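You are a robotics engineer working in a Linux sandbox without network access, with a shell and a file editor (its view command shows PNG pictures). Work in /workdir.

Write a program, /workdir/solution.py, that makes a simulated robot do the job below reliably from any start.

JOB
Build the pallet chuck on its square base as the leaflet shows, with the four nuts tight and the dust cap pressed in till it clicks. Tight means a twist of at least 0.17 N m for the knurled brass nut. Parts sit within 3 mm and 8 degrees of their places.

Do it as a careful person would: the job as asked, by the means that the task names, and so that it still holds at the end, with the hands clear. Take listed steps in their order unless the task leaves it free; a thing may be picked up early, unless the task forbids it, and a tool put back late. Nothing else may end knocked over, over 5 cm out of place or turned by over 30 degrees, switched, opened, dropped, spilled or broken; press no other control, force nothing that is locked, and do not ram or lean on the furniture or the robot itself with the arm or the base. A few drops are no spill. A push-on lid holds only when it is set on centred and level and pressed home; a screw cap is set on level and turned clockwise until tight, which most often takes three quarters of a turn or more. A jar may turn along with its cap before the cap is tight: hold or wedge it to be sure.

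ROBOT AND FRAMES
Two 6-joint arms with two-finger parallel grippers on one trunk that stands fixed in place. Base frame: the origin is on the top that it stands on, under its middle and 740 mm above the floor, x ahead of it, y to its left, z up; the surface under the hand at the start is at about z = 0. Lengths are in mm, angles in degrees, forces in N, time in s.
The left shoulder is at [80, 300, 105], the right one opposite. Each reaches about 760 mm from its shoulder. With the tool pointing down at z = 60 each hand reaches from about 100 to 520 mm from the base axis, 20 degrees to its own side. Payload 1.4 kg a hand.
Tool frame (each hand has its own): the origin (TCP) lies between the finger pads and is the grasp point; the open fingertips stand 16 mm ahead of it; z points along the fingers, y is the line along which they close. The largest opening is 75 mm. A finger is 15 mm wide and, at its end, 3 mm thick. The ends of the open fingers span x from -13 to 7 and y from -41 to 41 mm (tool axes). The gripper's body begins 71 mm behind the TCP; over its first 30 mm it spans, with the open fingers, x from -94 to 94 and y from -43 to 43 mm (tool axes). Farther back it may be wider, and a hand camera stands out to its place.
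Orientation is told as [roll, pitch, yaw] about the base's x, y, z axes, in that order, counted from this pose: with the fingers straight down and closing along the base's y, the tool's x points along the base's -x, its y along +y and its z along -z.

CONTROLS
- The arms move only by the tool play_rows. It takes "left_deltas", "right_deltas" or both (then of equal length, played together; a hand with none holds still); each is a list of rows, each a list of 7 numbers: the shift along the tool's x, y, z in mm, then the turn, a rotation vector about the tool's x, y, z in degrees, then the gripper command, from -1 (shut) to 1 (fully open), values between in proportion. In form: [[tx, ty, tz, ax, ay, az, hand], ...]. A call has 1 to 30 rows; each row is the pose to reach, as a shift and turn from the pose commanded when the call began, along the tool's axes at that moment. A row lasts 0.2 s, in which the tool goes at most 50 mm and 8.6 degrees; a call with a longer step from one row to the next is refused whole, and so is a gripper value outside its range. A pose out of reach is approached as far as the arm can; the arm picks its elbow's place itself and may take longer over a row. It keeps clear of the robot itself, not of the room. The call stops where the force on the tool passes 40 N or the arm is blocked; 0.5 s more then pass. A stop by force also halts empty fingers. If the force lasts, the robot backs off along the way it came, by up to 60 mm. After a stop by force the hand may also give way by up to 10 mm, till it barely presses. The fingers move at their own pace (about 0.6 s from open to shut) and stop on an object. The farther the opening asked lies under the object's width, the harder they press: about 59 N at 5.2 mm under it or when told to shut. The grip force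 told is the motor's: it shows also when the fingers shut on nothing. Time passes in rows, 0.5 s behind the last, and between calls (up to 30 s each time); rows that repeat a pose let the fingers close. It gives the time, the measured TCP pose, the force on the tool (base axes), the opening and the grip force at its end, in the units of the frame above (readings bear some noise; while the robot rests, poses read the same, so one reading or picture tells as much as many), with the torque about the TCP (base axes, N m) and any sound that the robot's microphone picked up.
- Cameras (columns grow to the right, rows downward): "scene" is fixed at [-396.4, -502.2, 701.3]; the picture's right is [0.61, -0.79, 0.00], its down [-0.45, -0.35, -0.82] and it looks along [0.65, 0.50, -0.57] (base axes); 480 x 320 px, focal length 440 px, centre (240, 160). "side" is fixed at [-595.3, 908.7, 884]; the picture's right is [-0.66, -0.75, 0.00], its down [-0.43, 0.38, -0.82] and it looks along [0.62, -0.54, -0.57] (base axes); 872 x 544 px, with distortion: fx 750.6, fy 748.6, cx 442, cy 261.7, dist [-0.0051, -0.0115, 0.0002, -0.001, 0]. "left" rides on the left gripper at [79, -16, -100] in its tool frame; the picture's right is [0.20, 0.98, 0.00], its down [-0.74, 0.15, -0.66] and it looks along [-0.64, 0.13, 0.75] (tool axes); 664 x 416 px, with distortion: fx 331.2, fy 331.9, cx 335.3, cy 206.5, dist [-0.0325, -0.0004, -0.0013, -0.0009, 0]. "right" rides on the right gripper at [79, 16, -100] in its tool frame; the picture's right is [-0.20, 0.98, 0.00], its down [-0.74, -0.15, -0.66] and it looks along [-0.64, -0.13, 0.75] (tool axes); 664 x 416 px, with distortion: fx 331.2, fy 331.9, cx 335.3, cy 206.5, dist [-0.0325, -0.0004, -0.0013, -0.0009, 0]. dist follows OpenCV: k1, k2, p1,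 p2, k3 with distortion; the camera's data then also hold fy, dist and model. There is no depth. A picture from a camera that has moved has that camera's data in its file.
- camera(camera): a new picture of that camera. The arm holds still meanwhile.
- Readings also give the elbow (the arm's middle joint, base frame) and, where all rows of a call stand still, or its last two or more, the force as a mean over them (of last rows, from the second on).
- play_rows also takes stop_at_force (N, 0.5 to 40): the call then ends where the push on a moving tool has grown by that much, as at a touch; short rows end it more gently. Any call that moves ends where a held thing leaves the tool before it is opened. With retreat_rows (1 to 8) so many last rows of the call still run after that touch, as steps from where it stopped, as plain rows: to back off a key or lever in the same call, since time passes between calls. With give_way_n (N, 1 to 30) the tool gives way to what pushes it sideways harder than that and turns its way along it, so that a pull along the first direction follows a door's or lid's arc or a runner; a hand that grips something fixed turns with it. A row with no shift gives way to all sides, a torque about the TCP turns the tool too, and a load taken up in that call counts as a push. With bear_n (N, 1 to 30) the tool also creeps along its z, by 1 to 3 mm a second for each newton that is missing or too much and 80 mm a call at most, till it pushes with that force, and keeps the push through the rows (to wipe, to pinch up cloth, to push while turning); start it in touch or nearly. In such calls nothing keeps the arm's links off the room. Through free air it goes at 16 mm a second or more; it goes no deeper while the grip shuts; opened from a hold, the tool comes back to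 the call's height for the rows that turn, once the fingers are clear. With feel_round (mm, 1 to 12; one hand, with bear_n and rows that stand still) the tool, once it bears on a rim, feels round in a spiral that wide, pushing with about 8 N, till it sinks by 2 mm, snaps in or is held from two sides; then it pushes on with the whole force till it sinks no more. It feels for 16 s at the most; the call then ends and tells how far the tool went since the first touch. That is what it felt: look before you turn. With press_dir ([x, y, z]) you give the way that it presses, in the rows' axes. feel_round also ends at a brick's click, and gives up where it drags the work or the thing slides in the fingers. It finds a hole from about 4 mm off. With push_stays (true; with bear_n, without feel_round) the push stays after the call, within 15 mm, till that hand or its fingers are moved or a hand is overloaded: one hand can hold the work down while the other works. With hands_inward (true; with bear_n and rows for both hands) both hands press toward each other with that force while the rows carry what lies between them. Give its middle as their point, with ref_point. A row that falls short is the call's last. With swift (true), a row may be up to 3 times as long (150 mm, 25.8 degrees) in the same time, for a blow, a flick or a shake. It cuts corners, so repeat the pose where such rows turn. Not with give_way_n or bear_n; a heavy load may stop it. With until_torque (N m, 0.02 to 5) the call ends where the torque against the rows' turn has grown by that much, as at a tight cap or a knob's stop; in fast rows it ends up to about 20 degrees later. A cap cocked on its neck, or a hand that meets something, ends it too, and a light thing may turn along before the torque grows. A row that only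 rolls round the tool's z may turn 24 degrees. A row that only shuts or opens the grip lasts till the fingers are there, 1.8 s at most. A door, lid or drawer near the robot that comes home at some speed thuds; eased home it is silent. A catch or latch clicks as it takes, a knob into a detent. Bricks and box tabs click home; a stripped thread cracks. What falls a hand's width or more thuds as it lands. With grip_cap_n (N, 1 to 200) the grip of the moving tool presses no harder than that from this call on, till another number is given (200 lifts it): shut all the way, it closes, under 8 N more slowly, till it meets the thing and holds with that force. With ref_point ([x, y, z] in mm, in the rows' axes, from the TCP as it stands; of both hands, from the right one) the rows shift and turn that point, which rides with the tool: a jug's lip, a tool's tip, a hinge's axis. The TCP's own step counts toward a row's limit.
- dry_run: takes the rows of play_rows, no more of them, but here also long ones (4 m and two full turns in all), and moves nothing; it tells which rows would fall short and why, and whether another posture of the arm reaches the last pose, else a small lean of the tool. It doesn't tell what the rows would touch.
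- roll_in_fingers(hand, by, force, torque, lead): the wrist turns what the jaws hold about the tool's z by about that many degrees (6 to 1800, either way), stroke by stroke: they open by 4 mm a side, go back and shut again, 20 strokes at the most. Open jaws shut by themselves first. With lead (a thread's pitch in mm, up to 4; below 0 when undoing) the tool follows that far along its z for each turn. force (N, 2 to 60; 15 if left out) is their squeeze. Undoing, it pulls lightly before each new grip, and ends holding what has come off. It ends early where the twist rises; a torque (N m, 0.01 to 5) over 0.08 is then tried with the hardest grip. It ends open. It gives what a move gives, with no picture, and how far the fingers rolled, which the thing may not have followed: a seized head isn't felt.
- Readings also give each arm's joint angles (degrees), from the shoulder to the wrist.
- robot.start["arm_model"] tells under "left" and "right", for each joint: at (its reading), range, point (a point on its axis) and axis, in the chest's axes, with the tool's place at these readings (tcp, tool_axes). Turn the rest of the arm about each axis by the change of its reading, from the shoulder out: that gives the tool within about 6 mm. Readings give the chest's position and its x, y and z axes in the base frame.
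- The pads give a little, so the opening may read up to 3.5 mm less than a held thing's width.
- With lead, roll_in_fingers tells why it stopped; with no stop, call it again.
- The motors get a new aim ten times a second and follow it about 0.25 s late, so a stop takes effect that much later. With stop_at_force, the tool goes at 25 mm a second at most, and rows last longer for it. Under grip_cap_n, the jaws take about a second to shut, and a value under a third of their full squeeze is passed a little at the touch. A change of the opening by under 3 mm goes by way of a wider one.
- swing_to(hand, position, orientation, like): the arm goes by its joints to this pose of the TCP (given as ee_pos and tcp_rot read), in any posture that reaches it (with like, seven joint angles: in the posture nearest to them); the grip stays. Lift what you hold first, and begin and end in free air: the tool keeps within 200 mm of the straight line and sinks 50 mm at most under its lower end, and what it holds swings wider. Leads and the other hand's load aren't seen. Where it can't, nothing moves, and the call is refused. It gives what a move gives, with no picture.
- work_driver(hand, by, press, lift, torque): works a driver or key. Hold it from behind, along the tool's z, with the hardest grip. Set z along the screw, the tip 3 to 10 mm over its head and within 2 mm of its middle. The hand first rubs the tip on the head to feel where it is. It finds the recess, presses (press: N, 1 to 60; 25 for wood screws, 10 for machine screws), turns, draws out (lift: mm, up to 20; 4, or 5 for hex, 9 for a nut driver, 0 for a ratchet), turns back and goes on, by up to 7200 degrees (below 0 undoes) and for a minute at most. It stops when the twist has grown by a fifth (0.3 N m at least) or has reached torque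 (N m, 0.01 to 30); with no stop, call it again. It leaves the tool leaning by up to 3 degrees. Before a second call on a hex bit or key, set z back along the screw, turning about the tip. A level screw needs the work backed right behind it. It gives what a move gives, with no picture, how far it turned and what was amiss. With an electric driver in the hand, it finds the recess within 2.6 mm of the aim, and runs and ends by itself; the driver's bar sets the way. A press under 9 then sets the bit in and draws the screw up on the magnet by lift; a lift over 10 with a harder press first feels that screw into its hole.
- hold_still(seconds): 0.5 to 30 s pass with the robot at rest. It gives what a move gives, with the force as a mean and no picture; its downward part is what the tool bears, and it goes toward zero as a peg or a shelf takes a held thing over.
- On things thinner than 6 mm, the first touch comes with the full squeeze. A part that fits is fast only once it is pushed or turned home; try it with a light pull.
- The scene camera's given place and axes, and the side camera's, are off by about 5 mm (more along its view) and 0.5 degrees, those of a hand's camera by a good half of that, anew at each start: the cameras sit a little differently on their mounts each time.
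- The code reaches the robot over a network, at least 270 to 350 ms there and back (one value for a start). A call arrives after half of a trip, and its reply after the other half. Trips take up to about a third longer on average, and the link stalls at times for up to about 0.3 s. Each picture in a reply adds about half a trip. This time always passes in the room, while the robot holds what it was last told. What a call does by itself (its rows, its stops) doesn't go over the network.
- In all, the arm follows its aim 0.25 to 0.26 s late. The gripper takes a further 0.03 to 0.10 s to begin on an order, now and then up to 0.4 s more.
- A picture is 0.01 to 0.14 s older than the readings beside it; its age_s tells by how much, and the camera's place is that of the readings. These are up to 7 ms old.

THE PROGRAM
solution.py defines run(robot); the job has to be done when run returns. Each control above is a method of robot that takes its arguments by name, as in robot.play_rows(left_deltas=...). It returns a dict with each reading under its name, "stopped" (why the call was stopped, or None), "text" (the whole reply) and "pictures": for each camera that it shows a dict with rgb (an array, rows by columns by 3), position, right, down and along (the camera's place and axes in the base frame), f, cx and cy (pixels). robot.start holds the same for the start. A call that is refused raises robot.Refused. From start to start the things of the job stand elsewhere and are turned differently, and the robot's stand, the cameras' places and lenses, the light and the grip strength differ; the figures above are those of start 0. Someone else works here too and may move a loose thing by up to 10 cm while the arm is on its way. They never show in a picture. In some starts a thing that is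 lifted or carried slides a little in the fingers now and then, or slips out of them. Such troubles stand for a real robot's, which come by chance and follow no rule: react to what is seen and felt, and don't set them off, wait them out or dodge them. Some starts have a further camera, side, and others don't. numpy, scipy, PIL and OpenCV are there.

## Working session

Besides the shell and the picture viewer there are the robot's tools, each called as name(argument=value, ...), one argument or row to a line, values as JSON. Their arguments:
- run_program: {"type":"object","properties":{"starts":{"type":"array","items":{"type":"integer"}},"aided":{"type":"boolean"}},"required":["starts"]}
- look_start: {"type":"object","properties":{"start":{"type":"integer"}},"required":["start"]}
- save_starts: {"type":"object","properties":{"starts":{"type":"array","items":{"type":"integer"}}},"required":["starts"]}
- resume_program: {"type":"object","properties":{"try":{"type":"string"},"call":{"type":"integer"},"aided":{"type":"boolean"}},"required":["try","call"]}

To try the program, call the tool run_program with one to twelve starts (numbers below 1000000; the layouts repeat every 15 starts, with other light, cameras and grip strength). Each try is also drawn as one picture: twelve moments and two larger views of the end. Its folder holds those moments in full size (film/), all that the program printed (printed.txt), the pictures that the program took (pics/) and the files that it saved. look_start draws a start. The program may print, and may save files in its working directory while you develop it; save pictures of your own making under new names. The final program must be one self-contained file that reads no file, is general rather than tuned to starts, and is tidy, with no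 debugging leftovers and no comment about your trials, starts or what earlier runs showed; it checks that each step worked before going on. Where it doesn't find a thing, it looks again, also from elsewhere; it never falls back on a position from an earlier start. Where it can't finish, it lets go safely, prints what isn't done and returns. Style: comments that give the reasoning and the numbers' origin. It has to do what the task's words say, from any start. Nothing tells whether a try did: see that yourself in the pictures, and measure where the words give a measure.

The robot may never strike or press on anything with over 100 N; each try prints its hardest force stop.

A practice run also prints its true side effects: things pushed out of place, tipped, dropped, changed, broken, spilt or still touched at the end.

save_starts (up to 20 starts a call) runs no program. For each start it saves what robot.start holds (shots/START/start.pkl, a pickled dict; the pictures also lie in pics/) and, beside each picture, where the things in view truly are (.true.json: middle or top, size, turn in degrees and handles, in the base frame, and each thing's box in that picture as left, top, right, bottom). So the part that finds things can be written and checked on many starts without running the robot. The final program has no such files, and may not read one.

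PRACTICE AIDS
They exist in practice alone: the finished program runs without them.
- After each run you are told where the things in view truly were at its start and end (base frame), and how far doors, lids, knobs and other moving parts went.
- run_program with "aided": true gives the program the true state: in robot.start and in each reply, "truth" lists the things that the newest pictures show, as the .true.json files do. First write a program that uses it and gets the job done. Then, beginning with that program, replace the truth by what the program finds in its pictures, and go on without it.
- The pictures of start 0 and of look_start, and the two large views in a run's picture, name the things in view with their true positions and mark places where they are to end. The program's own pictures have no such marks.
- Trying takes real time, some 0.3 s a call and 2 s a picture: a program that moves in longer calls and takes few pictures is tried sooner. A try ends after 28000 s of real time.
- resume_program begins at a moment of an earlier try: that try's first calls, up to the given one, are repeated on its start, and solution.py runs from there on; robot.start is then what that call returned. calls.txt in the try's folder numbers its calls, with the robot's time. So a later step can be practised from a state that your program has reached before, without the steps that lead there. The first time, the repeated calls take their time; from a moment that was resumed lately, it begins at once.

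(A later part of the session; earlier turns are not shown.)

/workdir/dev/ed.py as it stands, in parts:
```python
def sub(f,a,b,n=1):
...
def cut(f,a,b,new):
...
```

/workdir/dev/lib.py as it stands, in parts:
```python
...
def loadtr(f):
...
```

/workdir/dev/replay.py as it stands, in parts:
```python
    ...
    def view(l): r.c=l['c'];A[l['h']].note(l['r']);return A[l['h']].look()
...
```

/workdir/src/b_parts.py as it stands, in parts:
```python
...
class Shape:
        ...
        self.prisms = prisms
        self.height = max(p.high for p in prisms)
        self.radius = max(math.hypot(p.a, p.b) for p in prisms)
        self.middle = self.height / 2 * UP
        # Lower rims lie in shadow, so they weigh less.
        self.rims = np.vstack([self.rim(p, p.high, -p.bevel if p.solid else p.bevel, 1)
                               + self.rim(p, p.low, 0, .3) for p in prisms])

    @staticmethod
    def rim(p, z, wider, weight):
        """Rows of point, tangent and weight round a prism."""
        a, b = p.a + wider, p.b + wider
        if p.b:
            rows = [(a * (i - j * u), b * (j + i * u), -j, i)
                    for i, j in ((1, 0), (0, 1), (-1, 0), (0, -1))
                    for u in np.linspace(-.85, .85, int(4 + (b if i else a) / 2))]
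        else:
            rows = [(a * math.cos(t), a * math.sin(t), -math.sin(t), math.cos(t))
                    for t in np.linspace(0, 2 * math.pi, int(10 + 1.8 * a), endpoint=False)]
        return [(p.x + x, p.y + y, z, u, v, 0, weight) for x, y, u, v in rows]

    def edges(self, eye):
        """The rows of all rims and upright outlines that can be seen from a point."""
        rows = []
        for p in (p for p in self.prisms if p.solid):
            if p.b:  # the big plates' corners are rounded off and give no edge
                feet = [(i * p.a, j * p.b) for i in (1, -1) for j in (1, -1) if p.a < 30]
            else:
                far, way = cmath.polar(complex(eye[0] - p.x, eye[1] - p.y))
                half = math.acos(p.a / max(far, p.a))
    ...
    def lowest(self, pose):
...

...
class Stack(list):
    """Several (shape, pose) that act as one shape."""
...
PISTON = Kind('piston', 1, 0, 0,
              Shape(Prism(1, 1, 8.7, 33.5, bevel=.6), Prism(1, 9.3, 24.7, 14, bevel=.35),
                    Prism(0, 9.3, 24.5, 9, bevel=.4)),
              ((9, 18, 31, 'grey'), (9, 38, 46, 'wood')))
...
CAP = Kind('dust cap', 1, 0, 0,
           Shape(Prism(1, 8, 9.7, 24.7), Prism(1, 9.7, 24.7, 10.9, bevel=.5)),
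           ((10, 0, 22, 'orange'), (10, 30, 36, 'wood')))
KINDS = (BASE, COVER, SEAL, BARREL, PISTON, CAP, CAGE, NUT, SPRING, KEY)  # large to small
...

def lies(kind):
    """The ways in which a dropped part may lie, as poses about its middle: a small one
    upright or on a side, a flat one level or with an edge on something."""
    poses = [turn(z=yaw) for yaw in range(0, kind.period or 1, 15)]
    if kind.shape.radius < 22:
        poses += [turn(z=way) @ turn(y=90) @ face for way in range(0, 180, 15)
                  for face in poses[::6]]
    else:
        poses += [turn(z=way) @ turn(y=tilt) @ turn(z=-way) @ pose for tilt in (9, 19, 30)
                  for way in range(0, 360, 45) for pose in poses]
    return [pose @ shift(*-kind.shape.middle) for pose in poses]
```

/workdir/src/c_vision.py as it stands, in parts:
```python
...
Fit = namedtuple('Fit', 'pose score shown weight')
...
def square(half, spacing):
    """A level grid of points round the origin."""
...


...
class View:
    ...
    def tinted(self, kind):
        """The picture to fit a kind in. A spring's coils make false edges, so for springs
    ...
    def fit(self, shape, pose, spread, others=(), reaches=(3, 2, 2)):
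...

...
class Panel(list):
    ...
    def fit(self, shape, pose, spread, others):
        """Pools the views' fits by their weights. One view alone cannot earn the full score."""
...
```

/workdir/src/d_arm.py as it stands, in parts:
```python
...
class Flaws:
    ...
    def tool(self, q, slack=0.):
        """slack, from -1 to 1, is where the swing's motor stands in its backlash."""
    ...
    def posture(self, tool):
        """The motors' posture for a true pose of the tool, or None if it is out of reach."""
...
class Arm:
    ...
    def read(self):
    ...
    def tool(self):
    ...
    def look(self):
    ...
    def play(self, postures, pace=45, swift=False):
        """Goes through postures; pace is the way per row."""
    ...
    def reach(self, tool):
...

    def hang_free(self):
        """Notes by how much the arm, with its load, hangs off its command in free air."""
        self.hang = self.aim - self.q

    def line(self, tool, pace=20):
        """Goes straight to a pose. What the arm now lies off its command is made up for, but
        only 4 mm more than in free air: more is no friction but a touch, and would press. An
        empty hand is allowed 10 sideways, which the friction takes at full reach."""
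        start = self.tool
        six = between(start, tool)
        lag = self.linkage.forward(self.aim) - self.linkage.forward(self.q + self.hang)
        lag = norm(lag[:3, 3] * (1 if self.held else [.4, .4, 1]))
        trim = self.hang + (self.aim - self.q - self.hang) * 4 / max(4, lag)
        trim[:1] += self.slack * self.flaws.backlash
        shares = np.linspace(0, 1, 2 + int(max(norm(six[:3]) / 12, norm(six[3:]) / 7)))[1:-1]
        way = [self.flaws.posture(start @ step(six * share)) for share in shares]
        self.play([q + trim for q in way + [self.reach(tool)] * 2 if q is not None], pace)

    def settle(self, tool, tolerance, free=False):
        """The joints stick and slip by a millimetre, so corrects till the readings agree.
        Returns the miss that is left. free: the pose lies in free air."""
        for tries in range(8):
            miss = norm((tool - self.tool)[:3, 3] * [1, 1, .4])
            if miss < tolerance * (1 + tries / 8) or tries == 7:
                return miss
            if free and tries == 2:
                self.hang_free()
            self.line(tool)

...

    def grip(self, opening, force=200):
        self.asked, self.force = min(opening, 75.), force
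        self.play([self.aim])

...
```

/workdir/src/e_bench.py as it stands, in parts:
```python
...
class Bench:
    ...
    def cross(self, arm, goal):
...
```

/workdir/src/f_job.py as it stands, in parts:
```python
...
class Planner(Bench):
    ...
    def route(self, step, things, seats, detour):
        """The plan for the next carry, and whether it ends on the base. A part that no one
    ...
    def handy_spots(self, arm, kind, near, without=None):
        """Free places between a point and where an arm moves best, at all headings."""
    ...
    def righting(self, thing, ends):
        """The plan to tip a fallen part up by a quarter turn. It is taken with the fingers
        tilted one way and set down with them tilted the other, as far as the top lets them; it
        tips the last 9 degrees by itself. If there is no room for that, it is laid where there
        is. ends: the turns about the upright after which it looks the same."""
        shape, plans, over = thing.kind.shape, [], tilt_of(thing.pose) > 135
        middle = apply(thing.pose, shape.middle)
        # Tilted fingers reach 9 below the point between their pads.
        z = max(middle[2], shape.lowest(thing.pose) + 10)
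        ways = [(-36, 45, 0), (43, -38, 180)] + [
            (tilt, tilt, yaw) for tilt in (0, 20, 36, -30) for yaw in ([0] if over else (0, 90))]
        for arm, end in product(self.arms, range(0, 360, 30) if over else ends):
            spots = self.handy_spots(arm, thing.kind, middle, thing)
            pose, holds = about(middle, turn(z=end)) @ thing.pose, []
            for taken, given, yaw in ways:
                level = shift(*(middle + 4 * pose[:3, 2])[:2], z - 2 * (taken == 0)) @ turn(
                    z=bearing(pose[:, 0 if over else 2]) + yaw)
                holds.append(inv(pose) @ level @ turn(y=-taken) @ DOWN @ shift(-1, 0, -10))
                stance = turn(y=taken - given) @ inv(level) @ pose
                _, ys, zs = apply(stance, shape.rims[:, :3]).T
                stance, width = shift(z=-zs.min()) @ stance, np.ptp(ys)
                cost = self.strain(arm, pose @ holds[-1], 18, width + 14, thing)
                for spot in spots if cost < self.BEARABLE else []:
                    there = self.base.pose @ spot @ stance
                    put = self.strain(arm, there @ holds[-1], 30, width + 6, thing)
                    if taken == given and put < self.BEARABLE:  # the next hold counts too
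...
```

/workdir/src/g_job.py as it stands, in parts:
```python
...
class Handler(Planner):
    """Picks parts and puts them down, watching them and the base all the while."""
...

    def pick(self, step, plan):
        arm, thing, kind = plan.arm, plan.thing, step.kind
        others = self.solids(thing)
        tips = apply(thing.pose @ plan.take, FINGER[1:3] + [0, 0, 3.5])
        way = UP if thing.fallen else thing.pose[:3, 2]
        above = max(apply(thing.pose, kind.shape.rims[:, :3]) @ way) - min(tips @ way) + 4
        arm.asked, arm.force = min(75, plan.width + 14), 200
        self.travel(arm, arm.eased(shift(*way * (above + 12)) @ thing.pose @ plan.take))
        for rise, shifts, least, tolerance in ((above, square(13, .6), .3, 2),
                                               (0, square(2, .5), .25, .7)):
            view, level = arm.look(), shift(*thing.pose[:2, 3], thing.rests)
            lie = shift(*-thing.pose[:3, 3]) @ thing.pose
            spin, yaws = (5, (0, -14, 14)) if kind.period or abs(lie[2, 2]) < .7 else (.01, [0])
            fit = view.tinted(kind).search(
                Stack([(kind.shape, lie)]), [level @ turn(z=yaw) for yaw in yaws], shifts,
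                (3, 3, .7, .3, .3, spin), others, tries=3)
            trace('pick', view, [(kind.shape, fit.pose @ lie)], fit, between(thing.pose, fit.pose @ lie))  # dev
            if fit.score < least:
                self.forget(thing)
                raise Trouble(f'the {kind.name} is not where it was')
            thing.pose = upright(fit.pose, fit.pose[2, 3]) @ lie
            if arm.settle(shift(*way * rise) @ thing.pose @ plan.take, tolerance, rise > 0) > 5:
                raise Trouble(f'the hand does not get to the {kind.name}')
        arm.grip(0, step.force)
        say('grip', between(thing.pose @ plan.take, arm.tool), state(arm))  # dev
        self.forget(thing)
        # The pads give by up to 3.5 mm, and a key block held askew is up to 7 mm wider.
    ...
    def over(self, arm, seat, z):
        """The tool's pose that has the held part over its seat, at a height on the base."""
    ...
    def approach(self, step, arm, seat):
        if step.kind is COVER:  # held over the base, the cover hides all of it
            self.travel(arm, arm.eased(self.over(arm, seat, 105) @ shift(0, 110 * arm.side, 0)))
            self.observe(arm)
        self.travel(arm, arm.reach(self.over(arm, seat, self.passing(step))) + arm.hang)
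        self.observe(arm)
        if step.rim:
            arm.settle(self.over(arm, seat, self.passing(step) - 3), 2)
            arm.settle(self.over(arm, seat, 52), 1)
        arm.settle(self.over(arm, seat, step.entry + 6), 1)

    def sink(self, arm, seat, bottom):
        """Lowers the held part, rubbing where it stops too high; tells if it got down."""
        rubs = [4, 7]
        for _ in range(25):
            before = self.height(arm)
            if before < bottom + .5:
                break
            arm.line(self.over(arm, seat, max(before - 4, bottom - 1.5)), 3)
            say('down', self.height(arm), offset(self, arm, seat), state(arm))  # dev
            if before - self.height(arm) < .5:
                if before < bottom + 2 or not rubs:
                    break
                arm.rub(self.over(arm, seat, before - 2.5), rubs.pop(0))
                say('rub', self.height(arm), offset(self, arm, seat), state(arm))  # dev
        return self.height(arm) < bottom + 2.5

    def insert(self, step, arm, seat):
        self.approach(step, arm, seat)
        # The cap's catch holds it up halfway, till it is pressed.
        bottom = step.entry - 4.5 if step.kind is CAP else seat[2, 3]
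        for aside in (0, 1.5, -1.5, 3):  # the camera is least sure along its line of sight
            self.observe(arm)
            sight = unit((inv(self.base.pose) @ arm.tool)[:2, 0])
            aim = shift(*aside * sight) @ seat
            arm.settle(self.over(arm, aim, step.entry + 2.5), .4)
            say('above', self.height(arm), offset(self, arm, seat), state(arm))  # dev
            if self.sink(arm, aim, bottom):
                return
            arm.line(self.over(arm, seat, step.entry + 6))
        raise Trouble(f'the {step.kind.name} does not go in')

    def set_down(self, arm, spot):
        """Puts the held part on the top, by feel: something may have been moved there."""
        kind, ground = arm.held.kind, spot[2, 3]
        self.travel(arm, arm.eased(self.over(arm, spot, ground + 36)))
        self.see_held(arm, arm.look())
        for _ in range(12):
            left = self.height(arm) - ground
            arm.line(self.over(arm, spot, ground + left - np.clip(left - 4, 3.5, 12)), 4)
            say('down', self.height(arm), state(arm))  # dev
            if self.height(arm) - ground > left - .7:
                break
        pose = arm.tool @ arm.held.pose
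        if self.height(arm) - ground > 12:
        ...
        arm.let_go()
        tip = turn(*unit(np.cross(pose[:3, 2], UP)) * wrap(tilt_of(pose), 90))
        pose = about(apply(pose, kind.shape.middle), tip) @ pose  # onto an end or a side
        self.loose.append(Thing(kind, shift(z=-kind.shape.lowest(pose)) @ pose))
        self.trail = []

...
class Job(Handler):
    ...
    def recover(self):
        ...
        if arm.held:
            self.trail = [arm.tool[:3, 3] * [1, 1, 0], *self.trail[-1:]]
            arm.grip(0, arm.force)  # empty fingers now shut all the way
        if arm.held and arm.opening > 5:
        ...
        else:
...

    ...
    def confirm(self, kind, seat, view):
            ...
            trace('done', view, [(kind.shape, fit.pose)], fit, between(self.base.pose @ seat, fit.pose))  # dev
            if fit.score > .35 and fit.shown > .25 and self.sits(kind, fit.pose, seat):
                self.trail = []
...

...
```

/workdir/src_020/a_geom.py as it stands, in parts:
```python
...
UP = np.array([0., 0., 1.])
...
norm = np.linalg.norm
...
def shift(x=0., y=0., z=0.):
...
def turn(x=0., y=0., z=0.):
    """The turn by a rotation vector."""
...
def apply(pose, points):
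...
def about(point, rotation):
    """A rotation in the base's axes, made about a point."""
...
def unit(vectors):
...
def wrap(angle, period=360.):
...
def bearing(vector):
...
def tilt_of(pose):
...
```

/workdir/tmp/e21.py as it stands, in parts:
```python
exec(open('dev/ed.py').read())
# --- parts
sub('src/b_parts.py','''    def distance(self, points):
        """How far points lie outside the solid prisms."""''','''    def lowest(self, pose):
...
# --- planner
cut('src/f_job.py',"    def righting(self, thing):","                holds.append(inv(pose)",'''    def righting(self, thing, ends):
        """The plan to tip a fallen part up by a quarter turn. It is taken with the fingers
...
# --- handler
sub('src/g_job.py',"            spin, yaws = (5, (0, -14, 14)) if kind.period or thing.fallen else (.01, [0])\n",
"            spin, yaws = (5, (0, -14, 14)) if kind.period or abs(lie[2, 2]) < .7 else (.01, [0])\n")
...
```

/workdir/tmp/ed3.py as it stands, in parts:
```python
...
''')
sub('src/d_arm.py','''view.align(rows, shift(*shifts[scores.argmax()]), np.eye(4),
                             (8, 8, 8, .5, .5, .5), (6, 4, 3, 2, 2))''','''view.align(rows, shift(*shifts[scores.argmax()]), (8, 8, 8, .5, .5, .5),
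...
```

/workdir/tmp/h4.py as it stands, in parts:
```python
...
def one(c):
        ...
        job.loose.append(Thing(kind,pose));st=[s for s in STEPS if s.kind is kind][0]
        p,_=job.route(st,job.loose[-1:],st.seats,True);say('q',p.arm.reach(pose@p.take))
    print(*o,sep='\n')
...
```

View /workdir/tmp/m.png

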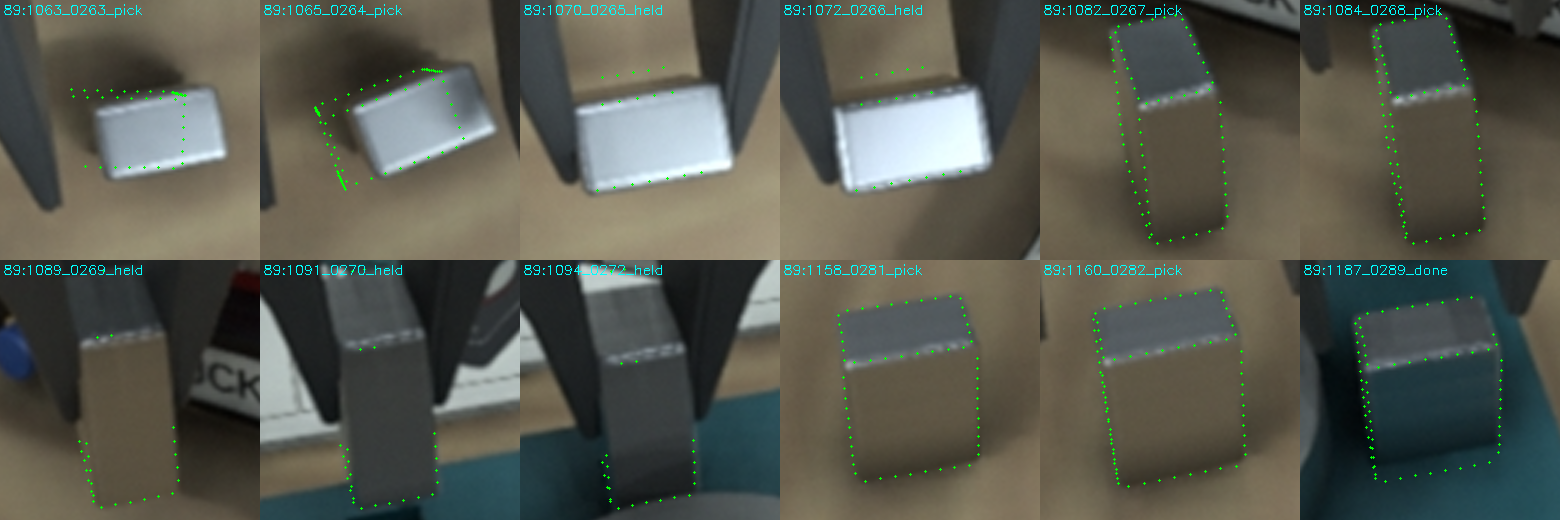

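```bash
cd /workdir && export OMP_NUM_THREADS=1 OPENBLAS_NUM_THREADS=1 && cp -r src src_023 && python - <<'E'
exec(open('dev/ed.py').read())
# hang and rub
cut('src/d_arm.py','    def hang_free(self):','    def line(','''    def hang_free(self, share=1.):
        """Notes by how much the arm, with its load, hangs off its command in free air."""
        self.hang = self.hang + share * (self.aim - self.q - self.hang)

''')
cut('src/d_arm.py','''            if miss < tolerance * (1 + tries / 8) or tries == 7:''','''    def grip(''','''            there = miss < tolerance * (1 + tries / 8)
            if free and (there or tries < 3):
                self.hang_free(.5)  # each reading has the friction in it, one way or the other
            if there or tries == 7:
                return miss
            self.line(tool)

    def rub(self, tool, stretch):
        """Circles round a pose on one stretch of a spiral, 1 mm wider with each turn. Sideways
        the arm is as soft as 0.2 N/mm, so a part that finds its hole meanwhile stays in it."""
        radii = np.sqrt(4 + .75 * (28 * stretch + np.arange(28)))  # 2.4 mm from row to row
        way = [self.flaws.posture(shift(*apply(turn(z=360 * radius), (radius, 0, 0))) @ tool)
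               for radius in radii] + [self.reach(tool)] * 2
        self.play([q + self.hang for q in way if q is not None])

''')
sub('src/g_job.py','step.entry + 6), 1)','step.entry + 6), 1, free=True)')
sub('src/g_job.py','step.entry + 2.5), .4)','step.entry + 2.5), .4, free=True)')
sub('src/g_job.py','''        rubs = [4, 7]
        for _ in range(25):''','''        rubs = []  # the heights at which it was rubbed on the present obstacle
        for _ in range(30):''')
sub('src/g_job.py','''                if before < bottom + 2 or not rubs:
                    break
                arm.rub(self.over(arm, seat, before - 2.5), rubs.pop(0))
''','''                rubs = [z for z in rubs if z < before + 3]
                if before < bottom + 2 or len(rubs) == 3:
                    break
                # Pressed by less, the part skims over its hole; by more, it does not slide.
                arm.rub(self.over(arm, seat, before - 4.5), len(rubs))
                rubs.append(before)
''')
# toppled
sub('src/g_job.py','''    def pick(self, step, plan):
''','''    @staticmethod
    def toppled(view, kind, fit, others):
        """Whether a small part that fits poorly as it stood has since been knocked over."""
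        if fit.score > .5 or 90 not in tilts(kind):
            return False
        poses = [shift(*fit.pose[:3, 3] - kind.shape.lowest(lie) * UP) @ lie for lie in lies(kind)]
        standing, lying = (
            view.search(kind.shape, [pose for pose in poses if (tilt_of(pose) > 45) == fallen],
                        square(20, 1), (2, 2, 1, 1, 1, 4), others, tries=3).score
            for fallen in (False, True))
        return lying > max(standing, fit.score) + .12

    def pick(self, step, plan):
''')
sub('src/g_job.py','''            view, level = arm.look(), shift(*thing.pose[:2, 3], thing.rests)''','''            view, level = arm.look().tinted(kind), shift(*thing.pose[:2, 3], thing.rests)''')
sub('src/g_job.py','''            fit = view.tinted(kind).search(
                Stack([(kind.shape, lie)]), [level @ turn(z=yaw) for yaw in yaws], shifts,
                (3, 3, .7, .3, .3, spin), others, tries=3)''','''            fit = view.search(Stack([(kind.shape, lie)]), [level @ turn(z=yaw) for yaw in yaws],
                              shifts, (3, 3, .7, .3, .3, spin), others, tries=3)''')
sub('src/g_job.py','''            if fit.score < least:
''','''            if fit.score < least or not thing.fallen and self.toppled(view, kind, fit, others):
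''')
sub('src/g_job.py','if fit.score > .35 and fit.shown > .25 and','if fit.score > .42 and fit.shown > .25 and')
sub('src/g_job.py','''            self.trail = [arm.tool[:3, 3] * [1, 1, 0], *self.trail[-1:]]
''','''            here, taken = arm.tool[:3, 3] * [1, 1, 0], self.trail[-1]
            self.trail = list(np.linspace(here, taken, 2 + int(norm(here - taken) / 220)))
''')
# overturned cap and piston
cut('src/b_parts.py','def lies(kind):',None,'''def tilts(kind):
    """The tilts at which a part can rest on the bare top. Overturned, the cap and the piston
    lean on their knob and their rim."""
    if kind.shape.radius < 22:
        return 0, 90, 180
    return (0, 133) if kind is CAP else (0, 141, 180) if kind is PISTON else (0,)


def lies(kind):
    """The ways in which a dropped part may show, as poses about its middle: a small one
    upright or on a side, a flat one level, with an edge on something, or overturned."""
    poses = [turn(z=yaw) for yaw in range(0, kind.period or 1, 15)]
    if 90 in tilts(kind):
        poses += [turn(z=way) @ turn(y=90) @ face for way in range(0, 180, 15)
                  for face in poses[::6]]
    else:
        poses += [turn(z=way) @ turn(y=tilt) @ turn(z=-way) @ pose
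                  for tilt in (9, 19, 30, *tilts(kind)[1:])
                  for way in range(0, 360, 20 if 90 < tilt < 180 else 45) for pose in poses]
    return [pose @ shift(*-kind.shape.middle) for pose in poses]
''')
sub('src/g_job.py','''        tip = turn(*unit(np.cross(pose[:3, 2], UP)) * wrap(tilt_of(pose), 90))
        pose = about(apply(pose, kind.shape.middle), tip) @ pose  # onto an end or a side
''','''        tip = min((tilt_of(pose) - tilt for tilt in tilts(kind)), key=abs)
        foot = min(apply(pose, kind.shape.rims[:, :3]), key=itemgetter(2))
        pose = about(foot, turn(*unit(np.cross(pose[:3, 2], UP)) * tip)) @ pose
''')
cut('src/f_job.py','''        shape, plans, over = thing.kind.shape''','''                holds.append(''','''        shape, plans, over = thing.kind.shape, [], tilt_of(thing.pose) > 160
        middle = apply(thing.pose, shape.middle)
        waist = shape.height / 2 + 4  # where it is gripped, along its axis
        if 90 not in tilts(thing.kind):  # by the disc, and there is no mistaking its top
            waist, ends = shape.prisms[0].high - 3, [0]
        ways = [(-36, 45, 0), (43, -38, 180)] + [
            (tilt, tilt, yaw) for tilt in (0, 20, 36, -30)
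            for yaw in ([0] if tilt_of(thing.pose) > 115 else (0, 90))]
        for arm, end in product(self.arms, range(0, 360, 30) if over else ends):
            spots = self.handy_spots(arm, thing.kind, middle, thing)
            pose, holds = about(middle, turn(z=end)) @ thing.pose, []
            x, y, z = apply(pose, waist * UP)
            z = max(z, shape.lowest(pose) + 10)  # tilted fingers reach 9 below their pads' middle
            for taken, given, yaw in ways:
                level = shift(x, y, z - 2 * (taken == 0)) @ turn(
                    z=bearing(pose[:, 0 if over else 2]) + yaw)
''')
E
sed -n '/def righting/,/return plan$/p' src/f_job.py
cat > tmp/rv.py <<'E'
exec(open('dev/lib.py').read())
cv2.setNumThreads(1)
C=[]
for d in sorted(glob.glob('runs/02[03]_*')):
    kind=None
    for l in open(d+'/log.txt',errors='ignore'):
        w=l.split()
        if len(w)<3: continue
        if w[1] in('PLAN','RIGHT'): kind=w[2]
        if kind in('key','nut','spring') and w[1]=='pick' and .2<float(w[2])<.5: C.append((d,int(w[0]),kind,float(w[2])))
def one(c):
    d,n,kind,s=c;v,items,m=loadtr(glob.glob(f'{d}/tr/{n:04d}_*_pick.pkl')[0]);pose=items[0][1];kind=[k for k in KINDS if kind in k.name][0];v=v.tinted(kind)
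    S=[];o=v.search
    def search(*a,**k): f=o(*a,**k);S.append(f.score);return f
    v.search=search;r=Handler.toppled(v,kind,Fit(pose,s,1,0),())
    return S[1]-max(S[0],s),f'{d[-2:]}:{n} {kind.name} {s:.2f} stand {S[0]:.2f} lie {S[1]:.2f} {r}'
if __name__=='__main__':
    from multiprocessing import Pool
    r=sorted(Pool(2).map(one,C))[::-1];print(len(r),*[x[1] for x in r[:9]],sep='\n')
E
time python tmp/rv.py
```

```text
    def righting(self, thing, ends):
        """The plan to tip a fallen part up by a quarter turn. It is taken with the fingers
        tilted one way and set down with them tilted the other, as far as the top lets them; it
        tips the last 9 degrees by itself. If there is no room for that, it is laid where there
        is. ends: the turns about the upright after which it looks the same."""
        shape, plans, over = thing.kind.shape, [], tilt_of(thing.pose) > 160
        middle = apply(thing.pose, shape.middle)
        waist = shape.height / 2 + 4  # where it is gripped, along its axis
        if 90 not in tilts(thing.kind):  # by the disc, and there is no mistaking its top
            waist, ends = shape.prisms[0].high - 3, [0]
        ways = [(-36, 45, 0), (43, -38, 180)] + [
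            (tilt, tilt, yaw) for tilt in (0, 20, 36, -30)
            for yaw in ([0] if tilt_of(thing.pose) > 115 else (0, 90))]
        for arm, end in product(self.arms, range(0, 360, 30) if over else ends):
            spots = self.handy_spots(arm, thing.kind, middle, thing)
            pose, holds = about(middle, turn(z=end)) @ thing.pose, []
            x, y, z = apply(pose, waist * UP)
            z = max(z, shape.lowest(pose) + 10)  # tilted fingers reach 9 below their pads' middle
            for taken, given, yaw in ways:
                level = shift(x, y, z - 2 * (taken == 0)) @ turn(
                    z=bearing(pose[:, 0 if over else 2]) + yaw)
                holds.append(inv(pose) @ level @ turn(y=-taken) @ DOWN @ shift(-1, 0, -10))
                stance = turn(y=taken - given) @ inv(level) @ pose
                _, ys, zs = apply(stance, shape.rims[:, :3]).T
                stance, width = shift(z=-zs.min()) @ stance, np.ptp(ys)
                cost = self.strain(arm, pose @ holds[-1], 18, width + 14, thing)
                for spot in spots if cost < self.BEARABLE else []:
                    there = self.base.pose @ spot @ stance
                    put = self.strain(arm, there @ holds[-1], 30, width + 6, thing)
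                    if taken == given and put < self.BEARABLE:  # the next hold counts too
                        put += 15 + self.strain(arm, there @ holds[0], 18, 40, thing)
                    elif over:
                        anew = holds[-1] @ about(10 * UP, turn(y=given - taken))
                        put += self.strain(arm, there @ anew, 18, 40, thing)
                    plans.append((cost + put, pose,
                                  Plan(cost + put, arm, thing, holds[-1], width, spot @ stance)))
        if not plans:
            raise Trouble(f'no arm can get at the fallen {thing.kind.name}')
        _, thing.pose, plan = min(plans, key=first)
        say('RIGHT', plan.cost, plan.arm.name, 180 - tilt_of(thing.pose @ plan.take), tilt_of(plan.seat), plan.width, (self.base.pose @ plan.seat)[:3, 3])  # dev
        return plan
77
77:857 key block 0.27 stand 0.22 lie 0.49 True
77:854 key block 0.33 stand 0.32 lie 0.49 True
89:1063 key block 0.37 stand 0.43 lie 0.56 True
54:229 spring 0.37 stand 0.38 lie 0.45 False
89:1160 key block 0.32 stand 0.31 lie 0.37 False
88:435 nut 0.39 stand 0.30 lie 0.43 False
89:1065 key block 0.31 stand 0.52 lie 0.54 False
48:849 key block 0.43 stand 0.43 lie 0.45 False
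89:1158 key block 0.39 stand 0.38 lie 0.40 False
real	0m9.827s
user	0m14.784s
sys	0m0.341s
```

```bash
cd /workdir && export OMP_NUM_THREADS=1 OPENBLAS_NUM_THREADS=1 && python - <<'E'
s=open('tmp/h4.py').read()
s=s.replace("p,_=job.route(st,job.loose[-1:],st.seats,True);","p=job.righting(job.loose[-1],(0,180)) if job.loose[-1].fallen else job.route(st,job.loose[-1:],st.seats,True)[0];")
open('tmp/h4.py','w').write(s)
E
python tmp/h4.py 4 5
```

```text
022_start73
  spot [ 236.36 -306.33   14.  ] 0.76 0.76 [ 235.15 -304.85   18.15] 132.61
9.573930740356445
RIGHT 0.78 right 36.0 51.61 49.35 [ 282.55 -277.11   14.39]
q [-44.31   1.98  51.26 -32.91  31.57 -51.22]
022_start64
  spot [353.01  25.12  89.35] 0.35 0.05 [340.15  31.94  88.93] 129.38
  spot [ 454. -206.   22.] 0.69 0.69 [ 461.12 -227.67   14.35] 0.63
  spot [ 520. -206.   62.] 0.39 0.19 [ 543.14 -208.6    42.93] 32.52
  spot [505.  -2.  78.] 0.21 -0.09 [520.08   5.06  92.52] 116.24
  spot [ 514. -176.   78.] 0.38 0.08 [ 505.99 -189.75   59.5 ] 125.52
  spot [ 550. -194.   54.] 0.38 0.18 [ 546.02 -208.4    39.53] 26.05
  spot [ 514. -143.   86.] 0.31 0.11 [ 524.27 -130.66   58.88] 128.93
  spot [550.   4.  62.] 0.34 0.14 [536.88  -7.12  45.3 ] 125.85
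  spot [ 514. -110.   86.] 0.3 0.0 [ 514.8  -109.6    79.58] 131.52
  spot [500. -81.  12.] 0.37 -0.63 [522.09 -85.86  -8.6 ] 126.85
  spot [ 505. -116.   12.] 0.4 -0.6 [ 524.18 -109.32   -8.88] 127.27
  spot [350.   9.  47.] 0.6 0.4 [339.55  18.69  22.42] 140.02
  spot [ 545. -206.   42.] 0.39 0.19 [ 545.35 -207.63   40.43] 27.09
25.846615314483643
PLAN dust cap 3.52 3.52 True right [ 461.25 -227.71] 16.0 22
q [  8.88  27.66   1.68 -43.84   2.77   0.29]
```

View /workdir/tmp/m.png

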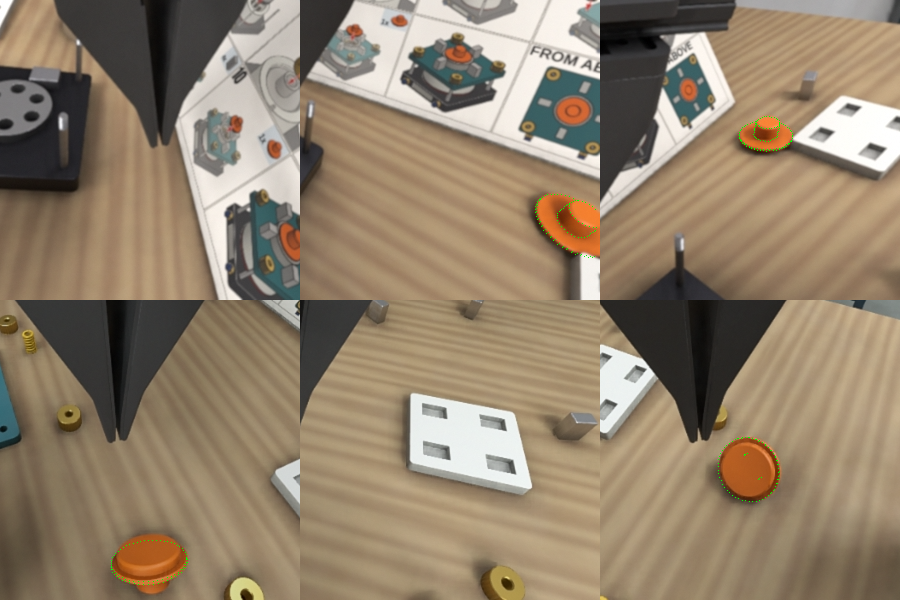

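```bash
cd /workdir && wc -l src/*.py && diff -r src src_023 | head -400
```

```text
   106 src/a_geom.py
   166 src/b_parts.py
   329 src/c_vision.py
   339 src/d_arm.py
   431 src/e_bench.py
   189 src/f_job.py
   485 src/g_job.py
  2045 total
diff -r src/b_parts.py src_023/b_parts.py
147,154d146
< def tilts(kind):
<     """The tilts at which a part can rest on the bare top. Overturned, the cap and the piston
<     lean on their knob and their rim."""
<     if kind.shape.radius < 22:
<         return 0, 90, 180
<     return (0, 133) if kind is CAP else (0, 141, 180) if kind is PISTON else (0,)
< 
< 
156,157c148,149
<     """The ways in which a dropped part may show, as poses about its middle: a small one
<     upright or on a side, a flat one level, with an edge on something, or overturned."""
---
>     """The ways in which a dropped part may lie, as poses about its middle: a small one
>     upright or on a side, a flat one level or with an edge on something."""
159c151
<     if 90 in tilts(kind):
---
>     if kind.shape.radius < 22:
163,165c155,156
<         poses += [turn(z=way) @ turn(y=tilt) @ turn(z=-way) @ pose
<                   for tilt in (9, 19, 30, *tilts(kind)[1:])
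<                   for way in range(0, 360, 20 if 90 < tilt < 180 else 45) for pose in poses]
---
>         poses += [turn(z=way) @ turn(y=tilt) @ turn(z=-way) @ pose for tilt in (9, 19, 30)
>                   for way in range(0, 360, 45) for pose in poses]
diff -r src/d_arm.py src_023/d_arm.py
266c266
<     def hang_free(self, share=1.):
---
>     def hang_free(self):
268c268
<         self.hang = self.hang + share * (self.aim - self.q - self.hang)
---
>         self.hang = self.aim - self.q
289,292c289
<             there = miss < tolerance * (1 + tries / 8)
<             if free and (there or tries < 3):
<                 self.hang_free(.5)  # each reading has the friction in it, one way or the other
<             if there or tries == 7:
---
>             if miss < tolerance * (1 + tries / 8) or tries == 7:
293a291,292
>             if free and tries == 2:
>                 self.hang_free()
296,301c295,299
<     def rub(self, tool, stretch):
<         """Circles round a pose on one stretch of a spiral, 1 mm wider with each turn. Sideways
<         the arm is as soft as 0.2 N/mm, so a part that finds its hole meanwhile stays in it."""
<         radii = np.sqrt(4 + .75 * (28 * stretch + np.arange(28)))  # 2.4 mm from row to row
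<         way = [self.flaws.posture(shift(*apply(turn(z=360 * radius), (radius, 0, 0))) @ tool)
<                for radius in radii] + [self.reach(tool)] * 2
---
>     def rub(self, tool, radius):
>         """Circles round a pose in a widening spiral. Sideways the arm is as soft as
>         0.2 N/mm, so a part that finds its hole meanwhile stays in it."""
>         way = [self.flaws.posture(shift(*apply(turn(z=45 * i), (radius * min(1, .3 + i / 18), 0, 0)))
>                                   @ tool) for i in range(20)] + [self.reach(tool)] * 2
diff -r src/f_job.py src_023/f_job.py
134c134
<         shape, plans, over = thing.kind.shape, [], tilt_of(thing.pose) > 160
---
>         shape, plans, over = thing.kind.shape, [], tilt_of(thing.pose) > 135
136,138c136,137
<         waist = shape.height / 2 + 4  # where it is gripped, along its axis
<         if 90 not in tilts(thing.kind):  # by the disc, and there is no mistaking its top
<             waist, ends = shape.prisms[0].high - 3, [0]
---
>         # Tilted fingers reach 9 below the point between their pads.
>         z = max(middle[2], shape.lowest(thing.pose) + 10)
140,141c139
<             (tilt, tilt, yaw) for tilt in (0, 20, 36, -30)
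<             for yaw in ([0] if tilt_of(thing.pose) > 115 else (0, 90))]
---
>             (tilt, tilt, yaw) for tilt in (0, 20, 36, -30) for yaw in ([0] if over else (0, 90))]
145,146d142
<             x, y, z = apply(pose, waist * UP)
<             z = max(z, shape.lowest(pose) + 10)  # tilted fingers reach 9 below their pads' middle
148c144
<                 level = shift(x, y, z - 2 * (taken == 0)) @ turn(
---
>                 level = shift(*(middle + 4 * pose[:3, 2])[:2], z - 2 * (taken == 0)) @ turn(
diff -r src/g_job.py src_023/g_job.py
10,21d9
<     @staticmethod
<     def toppled(view, kind, fit, others):
<         """Whether a small part that fits poorly as it stood has since been knocked over."""
<         if fit.score > .5 or 90 not in tilts(kind):
<             return False
<         poses = [shift(*fit.pose[:3, 3] - kind.shape.lowest(lie) * UP) @ lie for lie in lies(kind)]
<         standing, lying = (
<             view.search(kind.shape, [pose for pose in poses if (tilt_of(pose) > 45) == fallen],
<                         square(20, 1), (2, 2, 1, 1, 1, 4), others, tries=3).score
<             for fallen in (False, True))
<         return lying > max(standing, fit.score) + .12
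< 
32c20
<             view, level = arm.look().tinted(kind), shift(*thing.pose[:2, 3], thing.rests)
---
>             view, level = arm.look(), shift(*thing.pose[:2, 3], thing.rests)
35,36c23,25
<             fit = view.search(Stack([(kind.shape, lie)]), [level @ turn(z=yaw) for yaw in yaws],
<                               shifts, (3, 3, .7, .3, .3, spin), others, tries=3)
---
>             fit = view.tinted(kind).search(
>                 Stack([(kind.shape, lie)]), [level @ turn(z=yaw) for yaw in yaws], shifts,
>                 (3, 3, .7, .3, .3, spin), others, tries=3)
38c27
<             if fit.score < least or not thing.fallen and self.toppled(view, kind, fit, others):
---
>             if fit.score < least:
136c125
<         arm.settle(self.over(arm, seat, step.entry + 6), 1, free=True)
---
>         arm.settle(self.over(arm, seat, step.entry + 6), 1)
140,141c129,130
<         rubs = []  # the heights at which it was rubbed on the present obstacle
<         for _ in range(30):
---
>         rubs = [4, 7]
>         for _ in range(25):
148,149c137
<                 rubs = [z for z in rubs if z < before + 3]
<                 if before < bottom + 2 or len(rubs) == 3:
---
>                 if before < bottom + 2 or not rubs:
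151,153c139
<                 # Pressed by less, the part skims over its hole; by more, it does not slide.
<                 arm.rub(self.over(arm, seat, before - 4.5), len(rubs))
<                 rubs.append(before)
---
>                 arm.rub(self.over(arm, seat, before - 2.5), rubs.pop(0))
165c151
<             arm.settle(self.over(arm, aim, step.entry + 2.5), .4, free=True)
---
>             arm.settle(self.over(arm, aim, step.entry + 2.5), .4)
189,191c175,176
<         tip = min((tilt_of(pose) - tilt for tilt in tilts(kind)), key=abs)
<         foot = min(apply(pose, kind.shape.rims[:, :3]), key=itemgetter(2))
<         pose = about(foot, turn(*unit(np.cross(pose[:3, 2], UP)) * tip)) @ pose
---
>         tip = turn(*unit(np.cross(pose[:3, 2], UP)) * wrap(tilt_of(pose), 90))
>         pose = about(apply(pose, kind.shape.middle), tip) @ pose  # onto an end or a side
245,246c230
<             here, taken = arm.tool[:3, 3] * [1, 1, 0], self.trail[-1]
<             self.trail = list(np.linspace(here, taken, 2 + int(norm(here - taken) / 220)))
---
>             self.trail = [arm.tool[:3, 3] * [1, 1, 0], *self.trail[-1:]]
267c251
<             if fit.score > .42 and fit.shown > .25 and self.sits(kind, fit.pose, seat):
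---
>             if fit.score > .35 and fit.shown > .25 and self.sits(kind, fit.pose, seat):
```

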